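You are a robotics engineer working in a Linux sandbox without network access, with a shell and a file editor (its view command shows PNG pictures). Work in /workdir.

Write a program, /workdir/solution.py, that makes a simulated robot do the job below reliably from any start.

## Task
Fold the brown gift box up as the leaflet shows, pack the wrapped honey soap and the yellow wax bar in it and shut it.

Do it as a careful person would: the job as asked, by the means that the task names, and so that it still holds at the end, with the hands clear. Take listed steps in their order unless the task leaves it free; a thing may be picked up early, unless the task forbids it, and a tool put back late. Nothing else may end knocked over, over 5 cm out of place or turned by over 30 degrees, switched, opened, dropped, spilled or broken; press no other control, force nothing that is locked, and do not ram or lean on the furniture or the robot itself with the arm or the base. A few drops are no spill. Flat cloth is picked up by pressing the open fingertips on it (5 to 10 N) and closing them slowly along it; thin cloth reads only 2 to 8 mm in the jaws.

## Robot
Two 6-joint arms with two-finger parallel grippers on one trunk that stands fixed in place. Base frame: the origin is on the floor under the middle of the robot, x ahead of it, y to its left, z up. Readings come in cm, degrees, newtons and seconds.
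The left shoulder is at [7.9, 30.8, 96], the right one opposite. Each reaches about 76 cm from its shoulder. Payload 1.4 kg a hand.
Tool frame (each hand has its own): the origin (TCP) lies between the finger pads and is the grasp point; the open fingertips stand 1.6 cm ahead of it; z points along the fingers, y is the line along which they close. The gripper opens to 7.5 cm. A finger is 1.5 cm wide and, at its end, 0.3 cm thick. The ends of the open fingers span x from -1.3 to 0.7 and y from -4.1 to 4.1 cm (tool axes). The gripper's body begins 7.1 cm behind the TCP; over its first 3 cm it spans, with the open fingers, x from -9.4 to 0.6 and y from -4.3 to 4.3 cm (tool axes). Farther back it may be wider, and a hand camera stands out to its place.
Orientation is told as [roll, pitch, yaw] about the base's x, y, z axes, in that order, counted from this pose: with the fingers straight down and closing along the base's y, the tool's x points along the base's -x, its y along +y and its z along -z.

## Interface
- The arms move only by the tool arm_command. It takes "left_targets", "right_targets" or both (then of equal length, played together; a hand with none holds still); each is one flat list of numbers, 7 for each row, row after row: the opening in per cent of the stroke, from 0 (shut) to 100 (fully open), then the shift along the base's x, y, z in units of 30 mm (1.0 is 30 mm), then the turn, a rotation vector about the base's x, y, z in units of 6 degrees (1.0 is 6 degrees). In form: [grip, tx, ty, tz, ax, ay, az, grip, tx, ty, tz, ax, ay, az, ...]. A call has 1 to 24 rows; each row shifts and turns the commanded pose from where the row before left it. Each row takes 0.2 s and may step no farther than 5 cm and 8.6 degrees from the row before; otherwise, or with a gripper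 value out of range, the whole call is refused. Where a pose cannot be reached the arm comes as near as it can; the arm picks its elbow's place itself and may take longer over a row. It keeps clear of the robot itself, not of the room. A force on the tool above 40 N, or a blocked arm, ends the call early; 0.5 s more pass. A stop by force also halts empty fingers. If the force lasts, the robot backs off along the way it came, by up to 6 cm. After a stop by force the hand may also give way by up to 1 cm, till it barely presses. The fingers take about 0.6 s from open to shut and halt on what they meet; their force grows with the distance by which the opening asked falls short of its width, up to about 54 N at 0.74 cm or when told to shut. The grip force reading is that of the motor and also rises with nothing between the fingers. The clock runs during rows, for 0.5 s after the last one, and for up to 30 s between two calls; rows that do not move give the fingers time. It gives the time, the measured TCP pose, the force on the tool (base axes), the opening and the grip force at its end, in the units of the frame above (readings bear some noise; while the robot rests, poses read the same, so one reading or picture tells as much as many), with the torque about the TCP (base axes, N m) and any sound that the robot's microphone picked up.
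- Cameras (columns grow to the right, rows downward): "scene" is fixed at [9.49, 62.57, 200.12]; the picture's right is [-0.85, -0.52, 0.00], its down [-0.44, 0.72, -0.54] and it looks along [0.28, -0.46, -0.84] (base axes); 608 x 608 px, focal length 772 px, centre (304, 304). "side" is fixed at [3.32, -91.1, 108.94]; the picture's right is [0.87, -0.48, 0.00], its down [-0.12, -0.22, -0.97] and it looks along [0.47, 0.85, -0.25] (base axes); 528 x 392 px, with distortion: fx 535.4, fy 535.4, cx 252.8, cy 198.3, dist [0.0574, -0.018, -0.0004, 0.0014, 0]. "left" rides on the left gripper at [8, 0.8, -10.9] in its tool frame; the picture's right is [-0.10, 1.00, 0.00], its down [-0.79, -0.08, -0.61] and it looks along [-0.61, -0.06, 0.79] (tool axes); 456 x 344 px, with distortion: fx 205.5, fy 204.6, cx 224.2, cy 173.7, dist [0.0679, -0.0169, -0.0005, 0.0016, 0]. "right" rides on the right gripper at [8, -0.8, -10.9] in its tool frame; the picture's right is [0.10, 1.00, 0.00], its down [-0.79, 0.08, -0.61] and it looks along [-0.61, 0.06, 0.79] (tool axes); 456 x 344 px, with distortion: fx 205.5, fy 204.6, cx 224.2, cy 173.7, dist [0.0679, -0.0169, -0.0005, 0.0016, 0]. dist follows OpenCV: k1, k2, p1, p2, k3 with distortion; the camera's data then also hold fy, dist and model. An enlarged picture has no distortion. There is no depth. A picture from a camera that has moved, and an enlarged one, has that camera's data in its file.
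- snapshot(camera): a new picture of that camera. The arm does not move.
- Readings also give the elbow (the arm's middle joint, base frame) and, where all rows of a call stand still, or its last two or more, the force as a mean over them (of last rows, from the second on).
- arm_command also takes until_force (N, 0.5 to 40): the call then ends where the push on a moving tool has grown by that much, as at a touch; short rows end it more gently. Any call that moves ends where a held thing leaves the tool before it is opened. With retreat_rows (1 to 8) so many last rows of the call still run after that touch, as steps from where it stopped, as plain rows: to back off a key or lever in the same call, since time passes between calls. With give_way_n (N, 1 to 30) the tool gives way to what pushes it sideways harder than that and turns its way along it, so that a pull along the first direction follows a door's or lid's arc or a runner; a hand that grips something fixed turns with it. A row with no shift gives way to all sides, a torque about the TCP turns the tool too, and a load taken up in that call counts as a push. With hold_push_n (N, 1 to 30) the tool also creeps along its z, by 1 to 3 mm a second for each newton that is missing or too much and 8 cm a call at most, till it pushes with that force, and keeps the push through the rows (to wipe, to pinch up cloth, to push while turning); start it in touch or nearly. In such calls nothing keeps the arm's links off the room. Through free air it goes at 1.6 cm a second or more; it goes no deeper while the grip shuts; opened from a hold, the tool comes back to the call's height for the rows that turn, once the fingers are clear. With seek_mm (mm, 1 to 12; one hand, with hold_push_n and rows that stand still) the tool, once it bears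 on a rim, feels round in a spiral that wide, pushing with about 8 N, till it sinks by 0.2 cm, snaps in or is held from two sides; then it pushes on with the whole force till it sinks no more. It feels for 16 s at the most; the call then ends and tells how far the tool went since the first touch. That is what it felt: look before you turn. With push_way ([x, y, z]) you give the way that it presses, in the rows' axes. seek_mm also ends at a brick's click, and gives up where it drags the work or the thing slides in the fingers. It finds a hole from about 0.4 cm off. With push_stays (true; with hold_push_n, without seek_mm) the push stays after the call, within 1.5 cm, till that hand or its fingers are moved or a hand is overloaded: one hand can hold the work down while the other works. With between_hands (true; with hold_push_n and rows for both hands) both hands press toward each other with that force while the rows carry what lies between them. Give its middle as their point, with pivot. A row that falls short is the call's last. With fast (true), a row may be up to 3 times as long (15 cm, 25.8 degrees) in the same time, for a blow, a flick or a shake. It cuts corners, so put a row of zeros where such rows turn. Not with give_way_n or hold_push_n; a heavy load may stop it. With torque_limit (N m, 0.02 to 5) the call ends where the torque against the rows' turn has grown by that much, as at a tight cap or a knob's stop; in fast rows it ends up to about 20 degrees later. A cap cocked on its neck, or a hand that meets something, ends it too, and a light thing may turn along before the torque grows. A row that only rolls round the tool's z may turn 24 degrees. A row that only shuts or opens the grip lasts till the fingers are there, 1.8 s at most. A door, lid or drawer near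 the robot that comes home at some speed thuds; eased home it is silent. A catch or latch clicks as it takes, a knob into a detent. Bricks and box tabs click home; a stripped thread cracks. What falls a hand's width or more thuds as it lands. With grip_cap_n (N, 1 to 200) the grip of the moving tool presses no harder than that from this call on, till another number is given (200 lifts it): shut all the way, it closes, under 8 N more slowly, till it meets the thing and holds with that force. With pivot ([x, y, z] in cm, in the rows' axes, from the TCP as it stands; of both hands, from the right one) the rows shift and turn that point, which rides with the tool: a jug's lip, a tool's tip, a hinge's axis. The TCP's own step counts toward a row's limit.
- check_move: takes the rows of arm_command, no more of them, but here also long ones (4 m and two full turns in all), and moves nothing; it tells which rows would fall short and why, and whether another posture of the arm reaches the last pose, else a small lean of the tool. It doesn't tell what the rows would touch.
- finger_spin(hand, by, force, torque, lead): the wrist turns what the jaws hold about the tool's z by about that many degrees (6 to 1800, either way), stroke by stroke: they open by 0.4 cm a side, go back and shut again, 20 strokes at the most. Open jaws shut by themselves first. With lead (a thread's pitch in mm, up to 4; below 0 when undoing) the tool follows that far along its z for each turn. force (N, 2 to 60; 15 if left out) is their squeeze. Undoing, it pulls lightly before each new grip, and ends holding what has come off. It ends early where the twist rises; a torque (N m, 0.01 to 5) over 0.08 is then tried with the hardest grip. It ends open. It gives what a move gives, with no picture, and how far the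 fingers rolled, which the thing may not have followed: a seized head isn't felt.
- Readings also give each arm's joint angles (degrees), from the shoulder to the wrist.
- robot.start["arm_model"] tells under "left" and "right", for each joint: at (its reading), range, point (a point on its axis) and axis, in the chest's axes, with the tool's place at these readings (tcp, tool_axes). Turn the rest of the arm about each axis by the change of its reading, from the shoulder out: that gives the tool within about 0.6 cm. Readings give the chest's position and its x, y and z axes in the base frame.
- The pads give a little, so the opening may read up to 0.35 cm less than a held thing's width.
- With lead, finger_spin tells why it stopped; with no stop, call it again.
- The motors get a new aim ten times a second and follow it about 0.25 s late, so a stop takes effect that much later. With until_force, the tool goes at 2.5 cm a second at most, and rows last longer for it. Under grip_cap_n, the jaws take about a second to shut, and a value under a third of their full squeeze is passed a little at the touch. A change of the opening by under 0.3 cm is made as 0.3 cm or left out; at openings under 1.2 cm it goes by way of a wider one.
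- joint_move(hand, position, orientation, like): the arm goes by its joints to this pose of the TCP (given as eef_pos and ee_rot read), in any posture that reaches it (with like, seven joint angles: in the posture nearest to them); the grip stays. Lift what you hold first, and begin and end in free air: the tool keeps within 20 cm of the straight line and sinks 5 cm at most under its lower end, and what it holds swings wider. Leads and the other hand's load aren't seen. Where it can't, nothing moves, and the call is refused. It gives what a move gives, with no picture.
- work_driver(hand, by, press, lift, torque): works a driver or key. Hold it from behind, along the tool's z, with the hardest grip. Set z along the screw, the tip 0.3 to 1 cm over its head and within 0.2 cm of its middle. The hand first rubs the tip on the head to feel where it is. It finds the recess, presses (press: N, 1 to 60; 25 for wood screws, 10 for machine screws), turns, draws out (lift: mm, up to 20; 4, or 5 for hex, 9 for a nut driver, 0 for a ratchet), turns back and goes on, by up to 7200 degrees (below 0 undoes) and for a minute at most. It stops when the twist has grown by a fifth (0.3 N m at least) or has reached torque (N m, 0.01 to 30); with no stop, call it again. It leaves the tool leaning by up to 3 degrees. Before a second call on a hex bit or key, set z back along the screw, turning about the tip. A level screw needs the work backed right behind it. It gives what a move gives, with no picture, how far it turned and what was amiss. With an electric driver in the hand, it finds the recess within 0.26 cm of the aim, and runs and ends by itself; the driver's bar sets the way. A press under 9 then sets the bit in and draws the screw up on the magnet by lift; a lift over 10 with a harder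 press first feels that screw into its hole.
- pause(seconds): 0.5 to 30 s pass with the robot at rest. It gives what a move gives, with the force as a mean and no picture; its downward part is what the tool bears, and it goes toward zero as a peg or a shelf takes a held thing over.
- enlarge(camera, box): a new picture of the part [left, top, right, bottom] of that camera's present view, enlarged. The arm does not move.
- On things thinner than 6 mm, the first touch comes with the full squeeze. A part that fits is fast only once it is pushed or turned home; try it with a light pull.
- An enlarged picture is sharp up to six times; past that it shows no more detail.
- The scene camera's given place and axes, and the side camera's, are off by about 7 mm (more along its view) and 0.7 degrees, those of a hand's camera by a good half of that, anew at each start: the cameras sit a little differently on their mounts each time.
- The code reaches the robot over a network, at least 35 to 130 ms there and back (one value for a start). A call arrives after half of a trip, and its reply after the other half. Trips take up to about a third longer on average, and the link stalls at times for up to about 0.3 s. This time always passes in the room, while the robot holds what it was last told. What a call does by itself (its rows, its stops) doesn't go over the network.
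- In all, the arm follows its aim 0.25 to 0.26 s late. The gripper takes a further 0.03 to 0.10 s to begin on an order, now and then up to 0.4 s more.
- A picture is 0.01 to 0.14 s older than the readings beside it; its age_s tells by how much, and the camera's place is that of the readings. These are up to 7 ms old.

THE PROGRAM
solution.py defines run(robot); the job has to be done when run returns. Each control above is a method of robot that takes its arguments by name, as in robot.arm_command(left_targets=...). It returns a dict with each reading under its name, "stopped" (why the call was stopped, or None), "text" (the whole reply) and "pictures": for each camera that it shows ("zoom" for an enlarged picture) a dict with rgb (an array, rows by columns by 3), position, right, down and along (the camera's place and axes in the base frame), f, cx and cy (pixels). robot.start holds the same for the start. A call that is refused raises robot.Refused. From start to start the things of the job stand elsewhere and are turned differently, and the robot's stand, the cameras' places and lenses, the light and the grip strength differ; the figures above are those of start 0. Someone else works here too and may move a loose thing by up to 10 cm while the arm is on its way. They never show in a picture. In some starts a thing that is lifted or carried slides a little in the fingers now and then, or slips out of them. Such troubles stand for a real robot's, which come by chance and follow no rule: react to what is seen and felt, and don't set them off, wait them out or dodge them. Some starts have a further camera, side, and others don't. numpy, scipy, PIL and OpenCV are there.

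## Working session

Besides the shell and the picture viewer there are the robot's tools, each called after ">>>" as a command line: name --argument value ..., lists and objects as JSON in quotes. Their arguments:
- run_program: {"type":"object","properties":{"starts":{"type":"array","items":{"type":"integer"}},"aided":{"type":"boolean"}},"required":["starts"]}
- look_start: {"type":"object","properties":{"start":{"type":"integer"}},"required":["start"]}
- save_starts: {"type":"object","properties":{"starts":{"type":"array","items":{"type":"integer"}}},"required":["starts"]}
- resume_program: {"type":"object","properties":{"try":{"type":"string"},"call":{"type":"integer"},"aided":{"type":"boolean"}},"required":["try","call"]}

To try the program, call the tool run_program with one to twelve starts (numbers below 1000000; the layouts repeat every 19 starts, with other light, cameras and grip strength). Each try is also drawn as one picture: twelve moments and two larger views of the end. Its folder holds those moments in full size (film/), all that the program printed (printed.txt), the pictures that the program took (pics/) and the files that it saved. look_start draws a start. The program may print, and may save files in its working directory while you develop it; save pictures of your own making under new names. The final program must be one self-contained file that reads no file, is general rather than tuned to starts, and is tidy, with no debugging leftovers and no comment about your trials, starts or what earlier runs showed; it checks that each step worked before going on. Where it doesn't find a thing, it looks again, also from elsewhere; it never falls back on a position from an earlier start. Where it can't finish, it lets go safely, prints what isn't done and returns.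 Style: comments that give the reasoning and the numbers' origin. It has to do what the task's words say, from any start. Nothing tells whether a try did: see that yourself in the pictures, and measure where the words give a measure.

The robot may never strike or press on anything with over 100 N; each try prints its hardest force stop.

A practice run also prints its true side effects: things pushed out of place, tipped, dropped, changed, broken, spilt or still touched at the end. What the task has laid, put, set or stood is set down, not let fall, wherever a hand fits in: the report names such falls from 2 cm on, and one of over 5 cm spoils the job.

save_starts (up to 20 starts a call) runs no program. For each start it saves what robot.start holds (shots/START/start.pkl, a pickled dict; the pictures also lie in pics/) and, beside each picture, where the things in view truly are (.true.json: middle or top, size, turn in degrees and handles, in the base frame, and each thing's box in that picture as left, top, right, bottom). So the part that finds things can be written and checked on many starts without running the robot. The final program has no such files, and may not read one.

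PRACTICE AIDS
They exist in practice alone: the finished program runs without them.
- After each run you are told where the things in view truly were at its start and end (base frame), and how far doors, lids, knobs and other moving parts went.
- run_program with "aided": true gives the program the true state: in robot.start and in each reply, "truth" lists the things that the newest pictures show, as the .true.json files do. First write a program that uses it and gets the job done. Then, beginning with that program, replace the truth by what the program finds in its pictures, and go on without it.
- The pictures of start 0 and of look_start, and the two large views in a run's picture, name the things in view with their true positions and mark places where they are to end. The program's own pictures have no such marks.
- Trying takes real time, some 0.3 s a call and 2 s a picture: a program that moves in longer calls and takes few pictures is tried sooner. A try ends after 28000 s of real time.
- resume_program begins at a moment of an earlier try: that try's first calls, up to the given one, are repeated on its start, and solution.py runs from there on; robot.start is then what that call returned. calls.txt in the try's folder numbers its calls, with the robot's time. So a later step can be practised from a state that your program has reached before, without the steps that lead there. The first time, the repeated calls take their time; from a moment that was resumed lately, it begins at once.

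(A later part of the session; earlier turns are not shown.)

```bash
cd /workdir && ls fin && wc -l fin/* && cat fin/65_sides*
```

```text
10_geom.py
20_card.py
30_arm.py
40_vision.py
45_table.py
50_survey.py
55_arrange.py
60_walls.py
65_sides.py
70_pack.py
75_lid.py
90_run.py
   124 fin/10_geom.py
   129 fin/20_card.py
   313 fin/30_arm.py
   405 fin/40_vision.py
   224 fin/45_table.py
    61 fin/50_survey.py
   314 fin/55_arrange.py
   204 fin/60_walls.py
   285 fin/65_sides.py
    80 fin/70_pack.py
   179 fin/75_lid.py
   125 fin/90_run.py
  2443 total
# ======================================================================================
# Ears and side walls. The lid now points away from the robot, and each hand works on the
# flaps of its own side while the other holds the box.
# ======================================================================================

def side_crease(job, arm):
    return Crease(job.eyes.box, (-arm.side * SIDE, 0), (-arm.side, 0))


def loose_walls(job):
    """The first finished side holds both walls upright."""
    return {} if job.locked else {"front": (55, 110), "back": (45, 110)}


def fold_ear(job, arm, wall):
    """Push an ear in from outside, low down where the wall is stiff, and on into the box."""
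    hands, crease = job.hands, side_crease(job, arm)
    way, lean = (1, 62) if wall == "back" else (-1, 58)

    def at(e, depth, w=1.9):
        return crease.pose(e, w, lean, way * (WALL + 0.13 - depth), swing=swing)

    # At the front, the hand's camera comes near the robot; less swing keeps it off.
    outside = -2 - 4 * cos(job.eyes.angle(wall))
    for swing in (30,) if wall == "back" else (10, 5, 0, -5):
        approach = [at(10, 2, 6), at(7.5, 0), at(6.5, outside), at(3, outside)]
        if hands.can_follow(arm, approach, lean=10):
            break
    log("ear swing", swing)  #DEV
    hands.travel(arm, To(approach[0], 0, ZERO, TIP), *approach[1:], step=2)
    # The path ends with the ear at about 135 degrees; the push turns with the ear.
    hands.push_along(arm, [
        To(at(e, depth), force=-force * (way * cos(angle) * crease.t + sin(angle) * crease.e))
        for e, depth, angle, force in ((3, 0, 0, 1.5), (3, 1.5, 20, 2), (2, 2.9, 45, 2), (0, 3.1, 80, 2.3),
                                       (-2, 3.1, 100, 2.3), (-3.3, 3.1, 110, 2.3))])
    hands.wait(20)
    arm.bias = np.zeros(6)
    hands.move(arm, To(at(0, 3.1), force=ZERO), at(4, 3.1), at(8, 3, 4), step=1)
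    hands.move(arm, at(10, 3, 9))
    ear = f"{arm.name} {wall} ear"
    job.eyes.expect_angles({ear: 85})
    job.eyes.look(folds={**loose_walls(job), ear: (0, 110)})


def fold_ears(job, arm):
    hands, holder = job.hands, job.hands.other(arm)
    put_back(job)
    crease = side_crease(job, holder)

    def at(w, e=-6.5):
        return crease.pose(e + 0.4 * w, w, 22, -2.6, back=8)

    hands.travel(holder, To(at(12, 1), 0, ZERO, TIP))
    hold_down(hands, holder, at, 16)
    for wall in ("front", "back"):
        if job.eyes.angle(f"{arm.name} {wall} ear") < 68:
            fold_ear(job, arm, wall)
    let_go(hands, holder)
    hands.move(holder, at(9, -7.5), at(12, 1))
    park(hands, arm, holder)
    job.eyes.look(folds=loose_walls(job))


def front_grasp(arm, wall):
    """In the box's frame: the hand on its own half of the front wall, holding it at an angle."""
    out = -arm.side * X
    return tool_at(4.4 * out + (0, -WALL - 3.6 * cos(wall), 3.7),
                   rot(X, 90 - wall) @ axes(-sin(25) * out - cos(25) * Z, out))


def out_of_place(job, leeway=1):
    miss = difference(job.place, job.eyes.box)
    return norm(miss[:3]) > 1.2 * leeway or abs(miss[5]) > 3 * leeway


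def take_front_wall(job, arm):
    """Pinch the front wall, and put the box back if it has shifted. Returns the hand's pose."""
    hands, eyes = job.hands, job.eyes
    grasp = front_grasp(arm, 90 if job.locked else 87)
    seen = eyes.box @ shifted(grasp, -1.8 * cos(eyes.angle("front")) * Y)
    hands.travel(arm, To(shifted(seen, 7 * Z), 4, ZERO, TIP), step=2.5)
    hands.move(arm, seen, step=1.5)
    hands.settle(arm)
    hands.move(arm, To(eyes.box @ grasp, 2))
    pinch(hands, arm, 200)
    if out_of_place(job):
        slide_box(job, arm, grasp)
        hands.travel(arm, eyes.box @ grasp)
        eyes.look(moved=1.5, folds=loose_walls(job))
    return arm.aim.pose


def leave_front_wall(hands, arm):
    hands.move(arm, To(force=ZERO))
    hands.grip(arm, 4)
    hands.travel(arm, arm.aim.pose @ pose(position=-9 * Z), step=1.5)
    park(hands, arm)


def put_back(job):
    """Before work for which the front wall is not taken anyway: put a shifted box back."""
    if out_of_place(job, 1.7):
        arm = job.hands.left if job.eyes.box[1, 3] > 0 else job.hands.right
        take_front_wall(job, arm)
        leave_front_wall(job.hands, arm)
        job.eyes.look(moved=1.5, folds=loose_walls(job))


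def tipped(box, deg):
    """The motion that tips the box about its back edge, raising the front."""
    return about(apply(box, (0, WALL + 0.1, 0)), -box[:3, 0], deg)


def raise_side(job, arm, grasp):
    """The holder tips the box, so that a finger gets under the side flap and can lift it."""
    hands, eyes, holder = job.hands, job.eyes, job.hands.other(arm)
    crease, outer = side_crease(job, arm), arm.name + " outer"

    def at(e, w):
        return crease.pose(e, w, 50, -3.2)

    hands.move(holder, tipped(eyes.box, 12) @ grasp, step=0.5, turn=3)
    hands.travel(arm, To(at(16, 5), 0, ZERO, TIP), step=2.5)
    hands.move(arm, at(15.5, 0.8), step=1.5)
    hands.move(arm, at(12, 0.8), step=0.8)
    hands.move(holder, grasp, To(force=-12 * Z), step=0.5, turn=3)
    eyes.expect_angles({outer: 4})
    eyes.glance(moved=1, folds={**loose_walls(job), outer: (0, 20)})
    crease = side_crease(job, arm)
    hands.push_along(arm, [To(at(*polar((0, 0.1), angle, 11.2)), force=1.3 * crease.inward(angle))
                           for angle in (15, 35, 55, 75, 90)])
    arm.bias = np.zeros(6)
    hands.move(arm, *[To(at(*polar((0, 0.1), angle, 11.2)), force=ZERO) for angle in (70, 50, 35)],
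               at(15, 6), at(15, 13), step=1.5)
    eyes.expect_angles({outer: 38})
    eyes.look(folds={**loose_walls(job), outer: (0, 80)})
    if eyes.angle(outer) < 20:
        raise Trouble("the finger did not get under the side flap")


def behind_wing(job, arm, e, angle):
    """The fingertip behind the flat wing, for a back wall at this angle."""
    t, w = polar((WALL + 0.8, 0), angle, 12.5)
    return side_crease(job, arm).pose(e, w, 62, t, swing=10)


def push_back_wall(job, arm, angle):
    """Friction in the crease keeps the back wall anywhere from 63 to 85 degrees. Unless it is
    near the top of that, its ears stand too high for the side walls to be rolled over them."""
    at, low = partial(behind_wing, job, arm), min(job.eyes.angle("back") - 12, 66)
    job.hands.travel(arm, To(at(14, 75), 0, ZERO, TIP), at(9, low), at(2.8, low), step=2)
    job.hands.move(arm, at(2.8, 70), at(2.8, 80), at(2.8, angle), step=0.7)


def leave_back_wall(job, arm):
    job.hands.move(arm, behind_wing(job, arm, 2.8, 75), behind_wing(job, arm, 8, 75), step=1)
    job.hands.move(arm, side_crease(job, arm).pose(16, 12, 50, -3))
    job.eyes.expect_angles({"back": 84})


def over_side(crease, e, w, lean=50, gap=0):
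    """The inner finger's pad at a place; with a negative gap, the outer finger's.
    Leaning back as the hand comes upright keeps the wrist off the lid."""
    return crease.pose(e, w, lean, -3, -gap, back=18 * max(0, 1 - lean / 50))


def roll_side(job, arm):
    """Stand the side flap up and roll its inner wall over the ears, with the open hand astride
    the wall; then squeeze the two walls together."""
    hands, eyes, crease = job.hands, job.eyes, side_crease(job, arm)
    at = partial(over_side, crease)

    def rolled(angle, radius, lean, gap=None, clear=0):
        """The inner finger on the inner wall at this angle to the table; where no gap is given,
        the outer finger stays just clear of the outer wall."""
        e, w = polar(polar((0, HEIGHT + CARD / 2), min(angle - 20, 160), 0.68), angle, radius)
        e, w = e + CARD / 2 * sin(angle) + 0.3 * (angle < 180), w - CARD / 2 * cos(angle)
        gap, push = gap or clear - e, 3.5 * crease.inward(angle)
        return To(at(e, w, lean, gap), gap, push if angle <= 200 else push * Z, crease.pad(-gap))

    def stood_up(angle, radius, lean, gap, force=0):
        """The outer finger on the outer wall, the inner finger over what is bent already."""
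        return To(at(*polar((0.2, 0), angle, radius), lean, -gap), gap, force * crease.inward(angle),
                  crease.pad(gap))

    under = min(eyes.angle(arm.name + " outer") - 6, 60)
    if eyes.angle(arm.name + " top") + eyes.angle(arm.name + " inner") < 45:
        hands.travel(arm, To(at(16, 12), 0, ZERO, TIP), at(15, 5, 58), at(*polar((0, 0), under, 10.5), 58), step=2)
        hands.push_along(arm, [To(at(*polar((0, 0.1), angle, 11)), force=1.1 * crease.inward(angle))
                               for angle in (max(55, under + 8), 75, 90, 98)])
        hands.push_along(arm, [rolled(120, 4.5, 40, 2), rolled(140, 4.5, 28, 4), rolled(160, 4.3, 14, 6),
                               rolled(180, 4.2, 4, 6.2)])
        hands.push_along(arm, [rolled(195, 4.1, 0, clear=1)])
    else:       # it has been rolled before, and has sprung back
        hands.travel(arm, stood_up(40, 18, 55, OPEN), stood_up(25, 11, 58, OPEN), stood_up(under - 4, 5.3, 58, OPEN),
                     step=1.5)
        hands.push_along(arm, [stood_up(angle, 5.3, lean, gap, 3) for angle, lean, gap in (
            (62, 50, 7), (75, 42, 6.5), (86, 30, 6), (88, 14, 5.2))], each=1, gain=0.5)
    hands.push_along(arm, [rolled(angle, radius, 0, clear=clear) for angle, radius, clear in (
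        (210, 4, 0.6), (225, 3.9, 0.3), (240, 3.9, 0.14), (252, 4, 0.14))], each=1)
    peek(job, "die")  #DEV
    # The finished wall is 0.96 thick. The tabs rub on the floor and get there in jerks.
    hands.move(arm, To(at(-0.82, 2.6, 0, 0.96), 1.6, ZERO, crease.pad(-0.96)))
    for ease in (0.6, 0.6, 0.9, 1.2, 1.2, 0.6):
        gap = hands.grip(arm, 0)
        log("die gap", gap, hands.reading[arm.name + "_grip_force"], hands.lag(arm))  #DEV
        if gap < 1.02:
            break
        hands.grip(arm, gap + ease)
    if not 0.6 < gap < 1.2:
        raise Trouble("the inner wall is not between the fingers")


def seat_tabs(job, arm, clicks):
    """With the doubled wall in the jaws, stroke it down till both tabs have clicked. The grip
    is light, so that the fingers slide on the outer wall and draw the inner one along."""
    hands = job.hands
    hands.grip(arm, 1.6)
    hands.move(arm, over_side(side_crease(job, arm), -0.82, 3.4, 0, 0.96), step=1)
    hands.grip(arm, 0)
    hands.grip(arm, 0, 8)       # eased off from a hard grip; closing lightly often overshoots
    for _ in range(3):
        hands.move(arm, To(force=-21 * Z), To())
        log("seat", hands.gap(arm), hands.reading[arm.name + "_grip_force"], hands.lag(arm))  #DEV
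        if hands.clicks < clicks: peek(job, "seat")  #DEV
        sunk = max(0, hands.lag(arm)[2])
        hands.move(arm, To(shifted(arm.aim.pose, -sunk * Z), force=ZERO))
        if hands.clicks >= clicks:
            break


def leave_side(job, arm):
    """High enough to clear the inner wall, should that spring back."""
    job.hands.grip(arm, 3)
    job.hands.travel(arm, over_side(side_crease(job, arm), -1.8, 12, 0, 3), step=1)
    park(job.hands, arm)


def side_folds(job, arm):
    """The top is too narrow to be measured; the inner wall's angle takes up its error."""
    return {**loose_walls(job), arm.name + " outer": (0, 95), arm.name + " top": (0, 0),
            arm.name + " inner": (0, 180)}


def fold_side(job, arm):
    hands, eyes, holder = job.hands, job.eyes, job.hands.other(arm)
    outer, top, inner = (f"{arm.name} {name}" for name in ("outer", "top", "inner"))
    clicks = 2 * len(job.locked) + 2        # one for each tab
    if eyes.angle(outer) < 83:
        grasp = take_front_wall(job, holder)
        if eyes.angle(outer) < 20:
            raise_side(job, arm, grasp)
        else:
            hands.move(holder, To(force=-12 * Z))
        if eyes.angle("back") < 81:
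            push_back_wall(job, arm, 93)
            leave_back_wall(job, arm)
            eyes.look(folds=loose_walls(job))
        roll_side(job, arm)
    else:       # the tabs have caught in their slots, but are not home
        take_front_wall(job, holder)
        crease = side_crease(job, arm)
        hands.travel(arm, To(over_side(crease, -1.8, 10, 0, 3), 3, ZERO, crease.pad(-0.96)))
        hands.move(arm, over_side(crease, -1.8, 3.4, 0, 3), step=1.5)
        hands.settle(arm)
    seat_tabs(job, arm, clicks)
    if hands.clicks < clicks and not job.locked:
        # The back ear holds the wall's top up, and gives way only if its own wall is righted.
        leave_front_wall(hands, holder)
        push_back_wall(job, holder, 97)
        seat_tabs(job, arm, clicks)
        leave_back_wall(job, holder)
        leave_side(job, arm)
        park(hands, holder)
    else:
        leave_side(job, arm)
        leave_front_wall(hands, holder)
    eyes.expect_angles({outer: 90, top: 80, inner: 100})
    eyes.look(moved=1.5, folds=side_folds(job, arm) if hands.clicks < clicks else loose_walls(job))
    if hands.clicks >= clicks:
        job.locked.append(arm)
        eyes.lock({outer: 90, top: 84, inner: 96, f"{arm.name} front ear": 90, f"{arm.name} back ear": 90})
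        eyes.look(folds={"front": (85, 91), "back": (80, 91)})
```

```bash
cd /workdir && cat exp/shift.py && cat mk.sh final.sh st.sh && cat fin/90_run*
```

```text
def run(robot):
    job=Job(robot); home=job.place
    for d in SHIFTS:
        try:
            job.place=on_table(home[0,3]+d[0],home[1,3]+d[1],-90+d[2]); log('AWAY',*d); put_back(job); peek(job,'away')
        except Trouble as e:
            log('MISHAP away',str(e)); withdraw(job); find_box(job,{})
        job.place=home
        ok=attempt(job,Step('put back',lambda:put_back(job),lambda:not out_of_place(job,1.7),lambda:find_box(job,{}))); peek(job,'home'); log('OK',ok)
SHIFTS=[(-7,0,0),(0,9,20),(0,-9,-20),(-5,6,-25),(-5,-6,25),(5,0,30),(4,5,-35),(-2,3,40)]
#!/bin/bash
# dev build: mk.sh [stop mark] [experiment file]
cd /workdir; cat fin/*.py dev.py $2 > solution.py; echo "DEV.stop='$1'; run=guarded(run)" >> solution.py; python3 -m py_compile solution.py
#!/bin/bash
cd /workdir; cat fin/*.py | grep -v '#DEV$' | python3 -c "import sys; open('solution.py','w').write(sys.stdin.read().rstrip()+'\n')"; python3 -m py_compile solution.py; grep -n 'DEV\|dev_\|log(\|peek(' solution.py; wc -l solution.py
#!/bin/bash
# st.sh [run]: per start: retries, mishaps, last mark
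n=${1:-$(ls -d /workdir/runs/* | tail -1 | sed 's/.*runs\///; s/_.*//')}; for d in /workdir/runs/${n}_*; do echo "== $(basename $d) $(grep MARK $d/log.txt | tail -1)"; grep -E '^STEP .* [1-9]$|MISHAP|GAVE UP|>>|recount|Error|PEEK end' $d/log.txt | grep -v 'heard: *a* *click' | sed '/^PEEK/s/ [RL]\(frea\|baea\|ou\)=\(89\|90\|91\)//g; /^PEEK/s/ [RL]\(to=8[1-4]\|in=9[5-8]\)//g' | cut -c1-${W:-170}; done
# ======================================================================================
# The job: the leaflet's steps in their order, each checked and, if need be, done again.
# ======================================================================================

# What a step is called, what does it, what tells that it is done, and what looks anew at
# all that it may have moved.
Step = namedtuple("Step", "name do done review")


class Job:
    def __init__(self, robot):
        self.hands = Hands(robot)
        self.eyes = Eyes(self.hands)
        self.table = self.first_place = self.place = self.swept = None
        self.bars = []
        self.laid_in = {}       # the bars that are in the box, with their poses in its frame
        self.locked = []        # the arms on whose sides the wall has clicked home


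def withdraw(job):
    """Get both hands out of whatever they were doing, dropping nothing."""
    hands = job.hands
    for arm in hands.arms:
        let_go(hands, arm)
        trail, arm.trail = arm.trail, []
        if trail and hands.gap(arm) > 1:     # a bar is still held: take it back and lay it down
            hands.travel(arm, *trail[::-1], step=1)
        if hands.gap(arm) > arm.aim.gap + 0.1:
            hands.grip(arm, min(hands.gap(arm) + 1.4, OPEN))
    for arm in hands.arms:
        tool = arm.aim.pose
        if norm(difference(tool, hand_pose(arm, *ASIDE))[:3]) > 3:
            # Back along the fingers, then up over the standing lid, which is 22 cm high.
            back = shifted(tool, -8 * tool[:3, 2])
            hands.travel(arm, back, shifted(back, max(0, TABLE + 25 - back[2, 3]) * Z), step=1.5)
        park(hands, arm)


def find_box(job, folds):
    """Look for the box from the parking places and, failing that, from others."""
    hands = job.hands
    for place in (ASIDE, *SIDE_VIEWS):
        for arm in hands.arms:
            hands.travel(arm, hand_pose(arm, *place))
        if job.eyes.glance(3, folds) or job.eyes.absorb(job.eyes.pictures, 30, folds):
            return park(hands, *hands.arms)
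    raise Trouble("the box was not found")


def steps(job):
    eyes, left, right = job.eyes, job.hands.left, job.hands.right

    def folding(name, do, least, *panels, **loose):
        """Done when these panels stand at least at that angle."""
        folds = {**loose, **{panel: (0, 115) for panel in panels}}
        return Step(name, do, lambda: all(eyes.angle(panel) > least for panel in panels),
                    lambda: find_box(job, {**loose_walls(job), **folds}))

    def find_bars():
        find_box(job, {})
        for bar in job.bars:
            if bar not in job.laid_in:
                look_for(job, bar)
                note_if_inside(job, bar)
        if job.laid_in:
            check_contents(job, left)

    # The least angles lie some 15 degrees under those at which a well folded panel stays.
    yield Step("lay the blank out", partial(arrange, job), lambda: not eyes.calibrating, lambda: None)
    yield folding("fold the back wall", partial(fold_back_wall, job), 60, "back", front=(0, 0), tuck=(0, 50))
    yield folding("fold the front wall", partial(fold_front_wall, job), 66, "front")
    yield Step("turn the box", partial(turn_box, job), lambda: not out_of_place(job, 1.7),
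               lambda: find_box(job, loose_walls(job)))
    for arm in (right, left):
        yield folding(f"fold the {arm.name} ears", partial(fold_ears, job, arm), 68,
                      f"{arm.name} front ear", f"{arm.name} back ear")
    for arm in (right, left):
        yield Step(f"lock the {arm.name} side", partial(fold_side, job, arm), lambda: arm in job.locked,
                   lambda: find_box(job, side_folds(job, arm)))
    yield Step("pack the soap and the wax bar", partial(pack, job),
               lambda: all(packed(job, bar) for bar in job.bars), find_bars)
    for arm in (right, left):
        yield folding(f"fold the {arm.name} wing", partial(fold_wing, job, arm), 88, f"{arm.name} wing")
    yield folding("fold the tuck", partial(fold_tuck, job, left), 36, "tuck", lid=(-10, 40))
    yield Step("shut the lid", partial(shut_lid, job, left),
               lambda: eyes.angle("lid") > 82 and eyes.angle("tuck") > 80, lambda: find_box(job, LID_FOLDS))


def attempt(job, step, tries=7):
    """Do a step till it is seen to be done. After any mishap, withdraw and look afresh."""
    upset = False
    for left in range(tries, -1, -1):
        try:
            if upset:
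                withdraw(job)
                step.review()
                upset = False
            if step.done():
                return True
            if left:
                log("STEP", step.name, tries - left)  #DEV
                step.do()
        except Exception as mishap:
            print(f"Trying to {step.name}: {mishap}.")
            dev_mishap(job, mishap)  #DEV
            upset = True
    return False


def run(robot):
    job = Job(robot)
    for step in steps(job):
        if skip_step():  #DEV
            continue  #DEV
        if not attempt(job, step):
            print(f"Not done: could not {step.name}; the steps after that were left undone.")
            log("GAVE UP", step.name)  #DEV
            try:
                withdraw(job)
            except Trouble as trouble:
                print(f"The hands could not be withdrawn: {trouble}.")
            return
        if end_step(job):  #DEV
            return  #DEV
    print("The box is folded, packed and shut.")
```

```bash
cd /workdir && cat fin/30_arm.py fin/10_geom.py
```

```text
# ======================================================================================
# The arms. Their readings are off by up to 1.5 cm and 6 degrees and their joints are soft,
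# so every move is planned in true poses and turned into commands through a model.
# ======================================================================================

TIP = np.array([0.05, 0, 1.6])      # the shut fingers' end, in the tool frame
OPEN = 7.5                          # the jaws' widest gap

# Degrees per N m: the give of the motors' position loops (80 and 10 N m/rad), which the
# readings show, and that of the gears behind them, which they don't.
MOTOR_GIVE = np.degrees(1 / np.array([80, 80, 80, 10, 10, 10]))
GEAR_GIVE = np.array([0.095, 0.095, 0.095, 0.33, 0.33, 0.33])
FRICTION_LAG = np.array([0.06, 0.25, 0.12, 0.12, 0.2, 0.08])     # degrees that a joint trails

# An arm's 22 unknown errors and their spread: the joints' zeros, the mount of the arm and
# that of its camera (a shift and a turn each), and the sag of joints 2 to 5 per N m of
# their load. PLAY is what is left over at each joint from one pose to the next.
ARM_ERRORS = np.r_[np.zeros(18), 0.03, 0.04, 0.3, 0.35]
ARM_SPREAD = np.r_[1.5, 1.5, 1.5, 2, 2.5, 2.5, 0.6, 0.6, 0.6, 1.2, 1.2, 0.5,
                   0.6, 0.4, 0.4, 0.6, 0.6, 0.6, 0.05, 0.05, 0.1, 0.15]
PLAY = np.array([0.15, 0.12, 0.15, 0.25, 0.25, 0.25])

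# One waypoint: the tool's true pose, the jaws' gap, the force to push with and the point of
# the tool that pushes. What is left out stays as it was.
To = namedtuple("To", "pose gap force point", defaults=(None,) * 4)
# One row: the same, with the joints, the way each last moved, how far beyond them the motors
# are aimed, and the pose that is commanded for that.
Aim = namedtuple("Aim", "pose gap force point joints way lead command")


class Trouble(Exception):
    """A step did not go as planned."""


def tool_at(place, rotation, point=TIP):
    """The pose that puts a point of the tool at a place."""
    return pose(rotation, place - rotation @ point)


def block(xs, ys, zs):
    return np.array([(x, y, z) for x in xs for y in ys for z in zs], float)


def hand_parts(gap):
    """The hand as convex parts, with a margin: two fins, the body, the camera's stick."""
    fins = [np.r_[block((-0.8, 1), (s * (gap / 2 - 0.25), s * (gap / 2 + 0.5)), (1.9,)),
                  block((-7.3, 1), (s * (gap / 2 - 0.25), s * (gap / 2 + 2.4)), (-5.4, -7.6))]
            for s in (-1, 1)]
    return fins + [block((-9.9, 1), (-4.8, 4.8), (-5.4, -11)),
                   block((0, 10.5), (-2.5, 2.5), (-9.5, -14))]


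class Arm:
    def __init__(self, start, name):
        self.name, self.side = name, 1 if name == "left" else -1
        model, chest = start["arm_model"][name], np.array(start["chest position"])
        self.used = [0, 1, 3, 4, 5, 6]      # the third of the seven readings is no joint
        self.zero, self.limits, points, directions = (
            np.array(model[key], float)[self.used] for key in ("at", "range", "point", "axis"))
        self.points, self.directions = points + chest, unit(directions)
        self.tool = squared_up(model["tool_axes"], np.array(model["tcp"]) + chest)
        self.camera = inverse(self.read_pose(start)) @ camera_pose(start["pictures"][name])
        self.errors = ARM_ERRORS.copy()
        self.aim = Aim(None, OPEN, ZERO, TIP, None, None, None, None)
        self.halt(start)
        self.stopped = False    # since a stop, the commanded pose is known only roughly
        self.trail = []         # the poses through which a bar in the jaws has come

    def read_pose(self, reading):
        turn = Rotation.from_euler("xyz", reading[self.name + "_ee_rot"], degrees=True)
        return pose(turn.as_matrix() @ DOWN, reading[self.name + "_eef_pos"])

    def read_joints(self, reading):
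        return np.array(reading[self.name + "_joint angles"])[self.used]

    def recount(self, reading):
        """In free air the command lies just the friction's lag beyond the reading."""
        self.aim = self.aim._replace(command=self.chain(self.read_joints(reading) + self.aim.lead)[0])

    def halt(self, reading):
        """After a stop the robot counts on from where it stands."""
        self.aim = self.aim._replace(force=ZERO, point=TIP)
        self.aim = self.aim._replace(pose=self.true_pose(reading), joints=self.read_joints(reading),
                                     way=np.zeros(6), lead=np.zeros(6), command=self.read_pose(reading))
        self.bias = np.zeros(6)

    def chain(self, joints):
        """The tool's pose as the robot reckons it, and each joint's place and axis."""
        m, points, directions = np.eye(4), [], []
        for point, direction, turn in zip(self.points, self.directions, joints - self.zero):
            points.append(apply(m, point))
            directions.append(m[:3, :3] @ direction)
            m = m @ about(point, direction, turn)
        return m @ self.tool, np.array(points), np.array(directions)

    def jacobian(self, joints, point=ZERO):
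        tool, points, directions = self.chain(joints)
        return np.r_[np.radians(np.cross(directions, apply(tool, point) - points)).T, directions.T]

    def torques(self, joints, force, point):
        return np.degrees(force @ self.jacobian(joints, point)[:3]) / 100

    def model(self, joints, errors):
        """The tool's true pose at these joint readings, with nothing pushing on it."""
        tool, points, directions = self.chain(joints)
        # Rough masses (kg) of the links; the fitted sag takes up their error.
        centres = np.r_[(points[1:3] + points[2:4]) / 2, points[4:], [apply(tool, (-4.4, 0, -9))]]
        masses = np.triu(np.ones((4, 5))) * (1.4, 1, 0.45, 0.4, 0.7)
        levers = masses @ centres - masses.sum(axis=1)[:, None] * points[1:5]
        load = 0.098 * (levers[:, 0] * directions[1:5, 1] - levers[:, 1] * directions[1:5, 0])
        tool = self.chain(joints + errors[:6] + np.r_[0, errors[18:] * load, 0])[0]
        middle = pose(position=(35, 0, 80))
        return nudged(middle, errors[6:12]) @ inverse(middle) @ tool

    def locator(self, reading):
        """The tool's true pose at this reading, as a function of the arm's errors."""
        joints = self.read_joints(reading)
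        rounding = inverse(self.chain(joints)[0]) @ self.read_pose(reading)
        joints = joints - GEAR_GIVE * self.torques(joints, self.aim.force, self.aim.point)
        return lambda errors: self.model(joints, errors) @ rounding

    def true_pose(self, reading):
        return self.locator(reading)(self.errors)

    def solve(self, goal, joints, point=TIP):
        """Joints that bring the tool to a true pose, and by how much they miss (cm, degrees).
        At a joint's limit the turn gives way, not the point."""
        low, high = self.limits[:, 0] + 2, self.limits[:, 1] - 2
        weight = np.array([1, 1, 1, 0.02, 0.02, 0.02])
        for _ in range(25):
            now = self.model(joints, self.errors)
            miss = np.r_[apply(goal, point) - apply(now, point), difference(goal, now)[3:]]
            if np.abs(miss).max() < 0.03:
                break
            slope = self.jacobian(joints, point) * weight[:, None]
            for _ in range(3):
                step = np.linalg.solve(slope.T @ slope + 1e-6 * np.eye(6), slope.T @ (miss * weight))
                blocked = ((joints <= low) & (step < 0)) | ((joints >= high) & (step > 0))
                if not blocked.any():
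                    break
                slope[:, blocked] = 0
            if np.abs(step).max() < 0.01:
                break
            joints = np.clip(joints + step * min(1, 15 / np.abs(step).max()), low, high)
        return joints, norm(miss[:3]), norm(miss[3:])

    def reaches(self, poses, lean=1):
        """The joints at each pose of a path, or None if one of them is out of reach."""
        joints, path = np.array([-20 * self.side, 30, 80, 40, 80, -20 * self.side]), []
        for goal in poses:
            joints, miss, turn = self.solve(goal, joints)
            if miss > 0.1 or turn > lean:
                return None
            path.append(joints)
        return path

    def plan(self, waypoints, step, turn, slack):
        """Rows through the waypoints, which may be missed by slack cm. A force is made by
        aiming as far beyond the pose as the joints give under it."""
        rows, last = [], self.aim
        for to in waypoints:
            to = to if isinstance(to, To) else To(to)
            goal, gap, force, point = (old if new is None else new for new, old in zip(to, last))
            span = difference(goal, last.pose)
            count = int(max(norm(span[:3]) / step, norm(span[3:]) / turn,
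                            norm(force - last.force) / 3) + 0.999) or 1
            first = last
            for share in np.arange(1, count + 1) / count:
                now, push = nudged(first.pose, share * span), first.force + share * (force - first.force)
                joints, miss, lean = self.solve(now, last.joints, point)
                if miss > slack or lean > 40:
                    raise Trouble(f"the {self.name} hand cannot reach {np.round(now[:3, 3])}")
                way = np.clip(last.way + (joints - last.joints) / 0.3, -1, 1)
                lead = (self.bias + way * FRICTION_LAG
                        + (MOTOR_GIVE + GEAR_GIVE) * self.torques(joints, push, point))
                last = Aim(self.model(joints, self.errors) if max(miss, lean) > 0.1 else now,
                           first.gap + share * (gap - first.gap), push, point, joints, way, lead,
                           self.chain(np.clip(joints + lead, *self.limits.T))[0])
                rows.append(last)
        return rows


class Hands:
    """Moves both arms and keeps the newest readings."""

    def __init__(self, robot):
        self.robot, self.reading, self.clicks = robot, robot.start, 0
        self.left, self.right = self.arms = Arm(robot.start, "left"), Arm(robot.start, "right")

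    def other(self, arm):
        return self.right if arm is self.left else self.left

    def call(self, control, **arguments):
        reply = getattr(self.robot, control)(**arguments)
        dev_call(self, control, reply)  #DEV
        if "left_eef_pos" in reply:
            self.reading = reply
        self.clicks += sum(line.count("click") for line in re.findall(r"heard:.*", reply["text"]))
        return reply

    def where(self, arm):
        return arm.true_pose(self.reading)

    def gap(self, arm):
        return self.reading[arm.name + "_gripper_width"]

    def wait(self, seconds):
        self.call("pause", seconds=seconds)

    @staticmethod
    def row(gap, change):
        return [float(np.clip(100 * gap / OPEN, 0, 100)), *map(float, change / (3, 3, 3, 6, 6, 6))]

    def move(self, arm, *waypoints, beside=(), step=3.0, turn=7.5, slack=0.5, **options):
        """Move an arm through waypoints, at most step cm and turn degrees a row; the other
        arm goes through the waypoints beside at the same time."""
        plans = {arm: arm.plan(waypoints, step, turn, slack)}
        if beside:
            plans[self.other(arm)] = self.other(arm).plan(beside, step, turn, slack)
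        count = max(map(len, plans.values()))
        plans = {a: rows + rows[-1:] * (count - len(rows)) for a, rows in plans.items()}
        at, hitches = 0, 0
        while at < count:
            targets, sent = {a.name + "_targets": [] for a in plans}, []
            before = [a.aim for a in self.arms]
            while at < count and len(sent) < 24:
                changes = {a: difference(rows[at].command, a.aim.command) for a, rows in plans.items()}
                parts = 1 + int(max(max(norm(c[:3]) / 4.8, norm(c[3:]) / 8.4) for c in changes.values()))
                for a, change in changes.items():
                    a.aim = plans[a][at]._replace(command=nudged(a.aim.command, change / parts))
                    targets[a.name + "_targets"] += self.row(a.aim.gap, change / parts)
                sent.append((at, {a: a.aim for a in plans}))
                at += parts == 1
            try:
                reply = self.call("arm_command", **targets, **options)
            except self.robot.Refused as refusal:
                self.left.aim, self.right.aim = before
                raise Trouble(f"the move was refused: {refusal}")
            short = re.search(r"out of reach.*?row (\d+).*short by ([\d.]+) cm", reply["text"])
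            if not (reply["stopped"] or short):
                continue
            # Card that touches both fingers counts as held, and ends the call when it slides
            # off them. That is no trouble, as it is with a bar.
            slid = not arm.trail and "left the tool" in reply["text"] and re.search(r"in row (\d+)", reply["text"])
            hitches += 1
            self.left.stopped = self.right.stopped = True
            if hitches > 8 or (reply["stopped"] and not slid):
                for a in self.arms:
                    a.halt(reply)
                raise Trouble(f"the move was stopped: {reply['stopped'] or 'out of reach'}")
            # The call ended in that row, and the robot counts on from where it has got to.
            at, aims = sent[min(int((slid or short).group(1)), len(sent)) - 1]
            at += not slid
            for a in self.arms:
                a.aim = aims.get(a, a.aim)
                if slid:
                    plans.setdefault(a, [a.aim] * count)
                    a.aim = a.aim._replace(command=a.read_pose(reply))
                elif f"{a.name} hand out of reach" in reply["text"]:
                    a.recount(reply)
            if not slid and float(short.group(2)) > slack + 1:
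                raise Trouble("the hands are in each other's way or too near the robot")

    def grip(self, arm, gap, force=200):
        """Open or shut the jaws, wait till they rest, and tell their gap."""
        for _ in range(3):
            before = self.gap(arm)
            self.move(arm, To(gap=gap), grip_cap_n=force)
            if abs(self.gap(arm) - before) < 0.1 or abs(self.gap(arm) - gap) < 0.15:
                break
        return self.gap(arm)

    def lag(self, arm):
        """From where the pushing point is to where it should be."""
        return apply(arm.aim.pose, arm.aim.point) - apply(self.where(arm), arm.aim.point)

    def steer(self, arm, gain):
        """Make the next rows allow for a share of what the arm now lags behind."""
        miss = difference(arm.aim.pose, self.where(arm))
        arm.bias = arm.bias + gain * np.linalg.solve(arm.jacobian(arm.aim.joints), miss)

    def settle(self, arm, rounds=1):
        """In free air, take out the few millimetres by which friction stops the arm short."""
        for _ in range(rounds):
            if norm(self.lag(arm)) > 0.08:
                self.steer(arm, 1)
                self.move(arm, To())

    def push_along(self, arm, waypoints, each=2, step=0.6, gain=0.7):
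        """Move against the card's resistance, correcting the lag on the way."""
        for i in range(0, len(waypoints), each):
            self.move(arm, *waypoints[i:i + each], step=step)
            dev_lag(self, arm)  #DEV
            self.steer(arm, gain)

    def travel(self, arm, *waypoints, step=3.0):
        """Move through free air: corrections that were made elsewhere no longer hold."""
        arm.bias = np.zeros(6)
        self.move(arm, *waypoints, step=step, slack=6)

    def can_follow(self, arm, poses, lean=1):
        """Are these poses in reach one after the other, and clear of the robot itself?"""
        path = arm.reaches(poses, lean)
        if path is None:
            return False
        rows, last = [], arm.aim.command
        for joints in path:
            command = arm.chain(joints)[0]
            rows += self.row(arm.aim.gap, difference(command, last))
            last = command
        return "short" not in self.call("check_move", **{arm.name + "_targets": rows})["text"]


import re
from collections import namedtuple
from copy import copy
from functools import partial

import cv2
import numpy as np
from scipy.ndimage import distance_transform_edt, map_coordinates
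from scipy.spatial.transform import Rotation

# ======================================================================================
# Geometry. Lengths are in cm, angles in degrees, forces in N; a pose is a 4x4 matrix.
# ======================================================================================

X, Y, Z = np.eye(3)
ZERO = np.zeros(3)
DOWN = np.diag([-1.0, 1.0, -1.0])   # the tool's axes at roll = pitch = yaw = 0
TABLE = 74.0                        # height of the table top


def sin(deg):
    return np.sin(np.radians(deg))


def cos(deg):
    return np.cos(np.radians(deg))


def norm(v):
    return np.linalg.norm(v, axis=-1)


def unit(v):
    return v / (norm(v)[..., None] + 1e-12)


def wrap(deg, period=360):
    return (deg + period / 2) % period - period / 2


def ramp(values, at, width):
    """A soft threshold: -1 well under it, 1 well over it."""
    return np.clip((values - at) / width, -1, 1)


def polar(centre, deg, radius):
    return centre[0] + radius * cos(deg), centre[1] + radius * sin(deg)


def rot(axis, deg):
    """Rotation matrix about a unit axis."""
    x, y, z = axis
    skew = np.array([[0, -z, y], [z, 0, -x], [-y, x, 0]])
    return np.eye(3) + sin(deg) * skew + (1 - cos(deg)) * skew @ skew


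def from_rotvec(v):
    return rot(unit(v), norm(v))


def axes(z, x):
    """Rotation matrix with the given z axis, and its x axis as near to x as can be."""
    z = unit(z)
    x = unit(x - z * (x @ z))
    return np.stack([x, np.cross(z, x), z], axis=1)


def pose(rotation=np.eye(3), position=ZERO):
    m = np.eye(4)
    m[:3, :3], m[:3, 3] = rotation, position
    return m


def on_table(x, y, yaw):
    return pose(rot(Z, yaw), (x, y, TABLE))


def yaw_of(m):
    return np.degrees(np.arctan2(m[1, 0], m[0, 0]))


def apply(m, points):
    return np.asarray(points, float) @ m[:3, :3].T + m[:3, 3]


def inverse(m):
    return pose(m[:3, :3].T, -m[:3, :3].T @ m[:3, 3])


def shifted(m, by):
    return pose(m[:3, :3], m[:3, 3] + by)


def about(point, axis, deg):
    """The motion that turns about a line."""
    r = rot(axis, deg)
    return pose(r, point - r @ point)


def difference(a, b):
    """Shift and rotation vector that take pose b to pose a."""
    turn = Rotation.from_matrix(a[:3, :3] @ b[:3, :3].T).as_rotvec(degrees=True)
    return np.r_[a[:3, 3] - b[:3, 3], turn]


def nudged(m, by):
    """Pose m moved by such a shift and rotation vector."""
    return pose(from_rotvec(by[3:]) @ m[:3, :3], m[:3, 3] + by[:3])


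def blend(a, b, share):
    return nudged(a, share * difference(b, a))


def squared_up(columns, position):
    """A pose from axes that were rounded for printing."""
    u, _, vt = np.linalg.svd(np.array(columns, float).T)
    return pose(u @ vt, position)


def camera_pose(data):
    return squared_up([data["right"], data["down"], data["along"]], data["position"])
```

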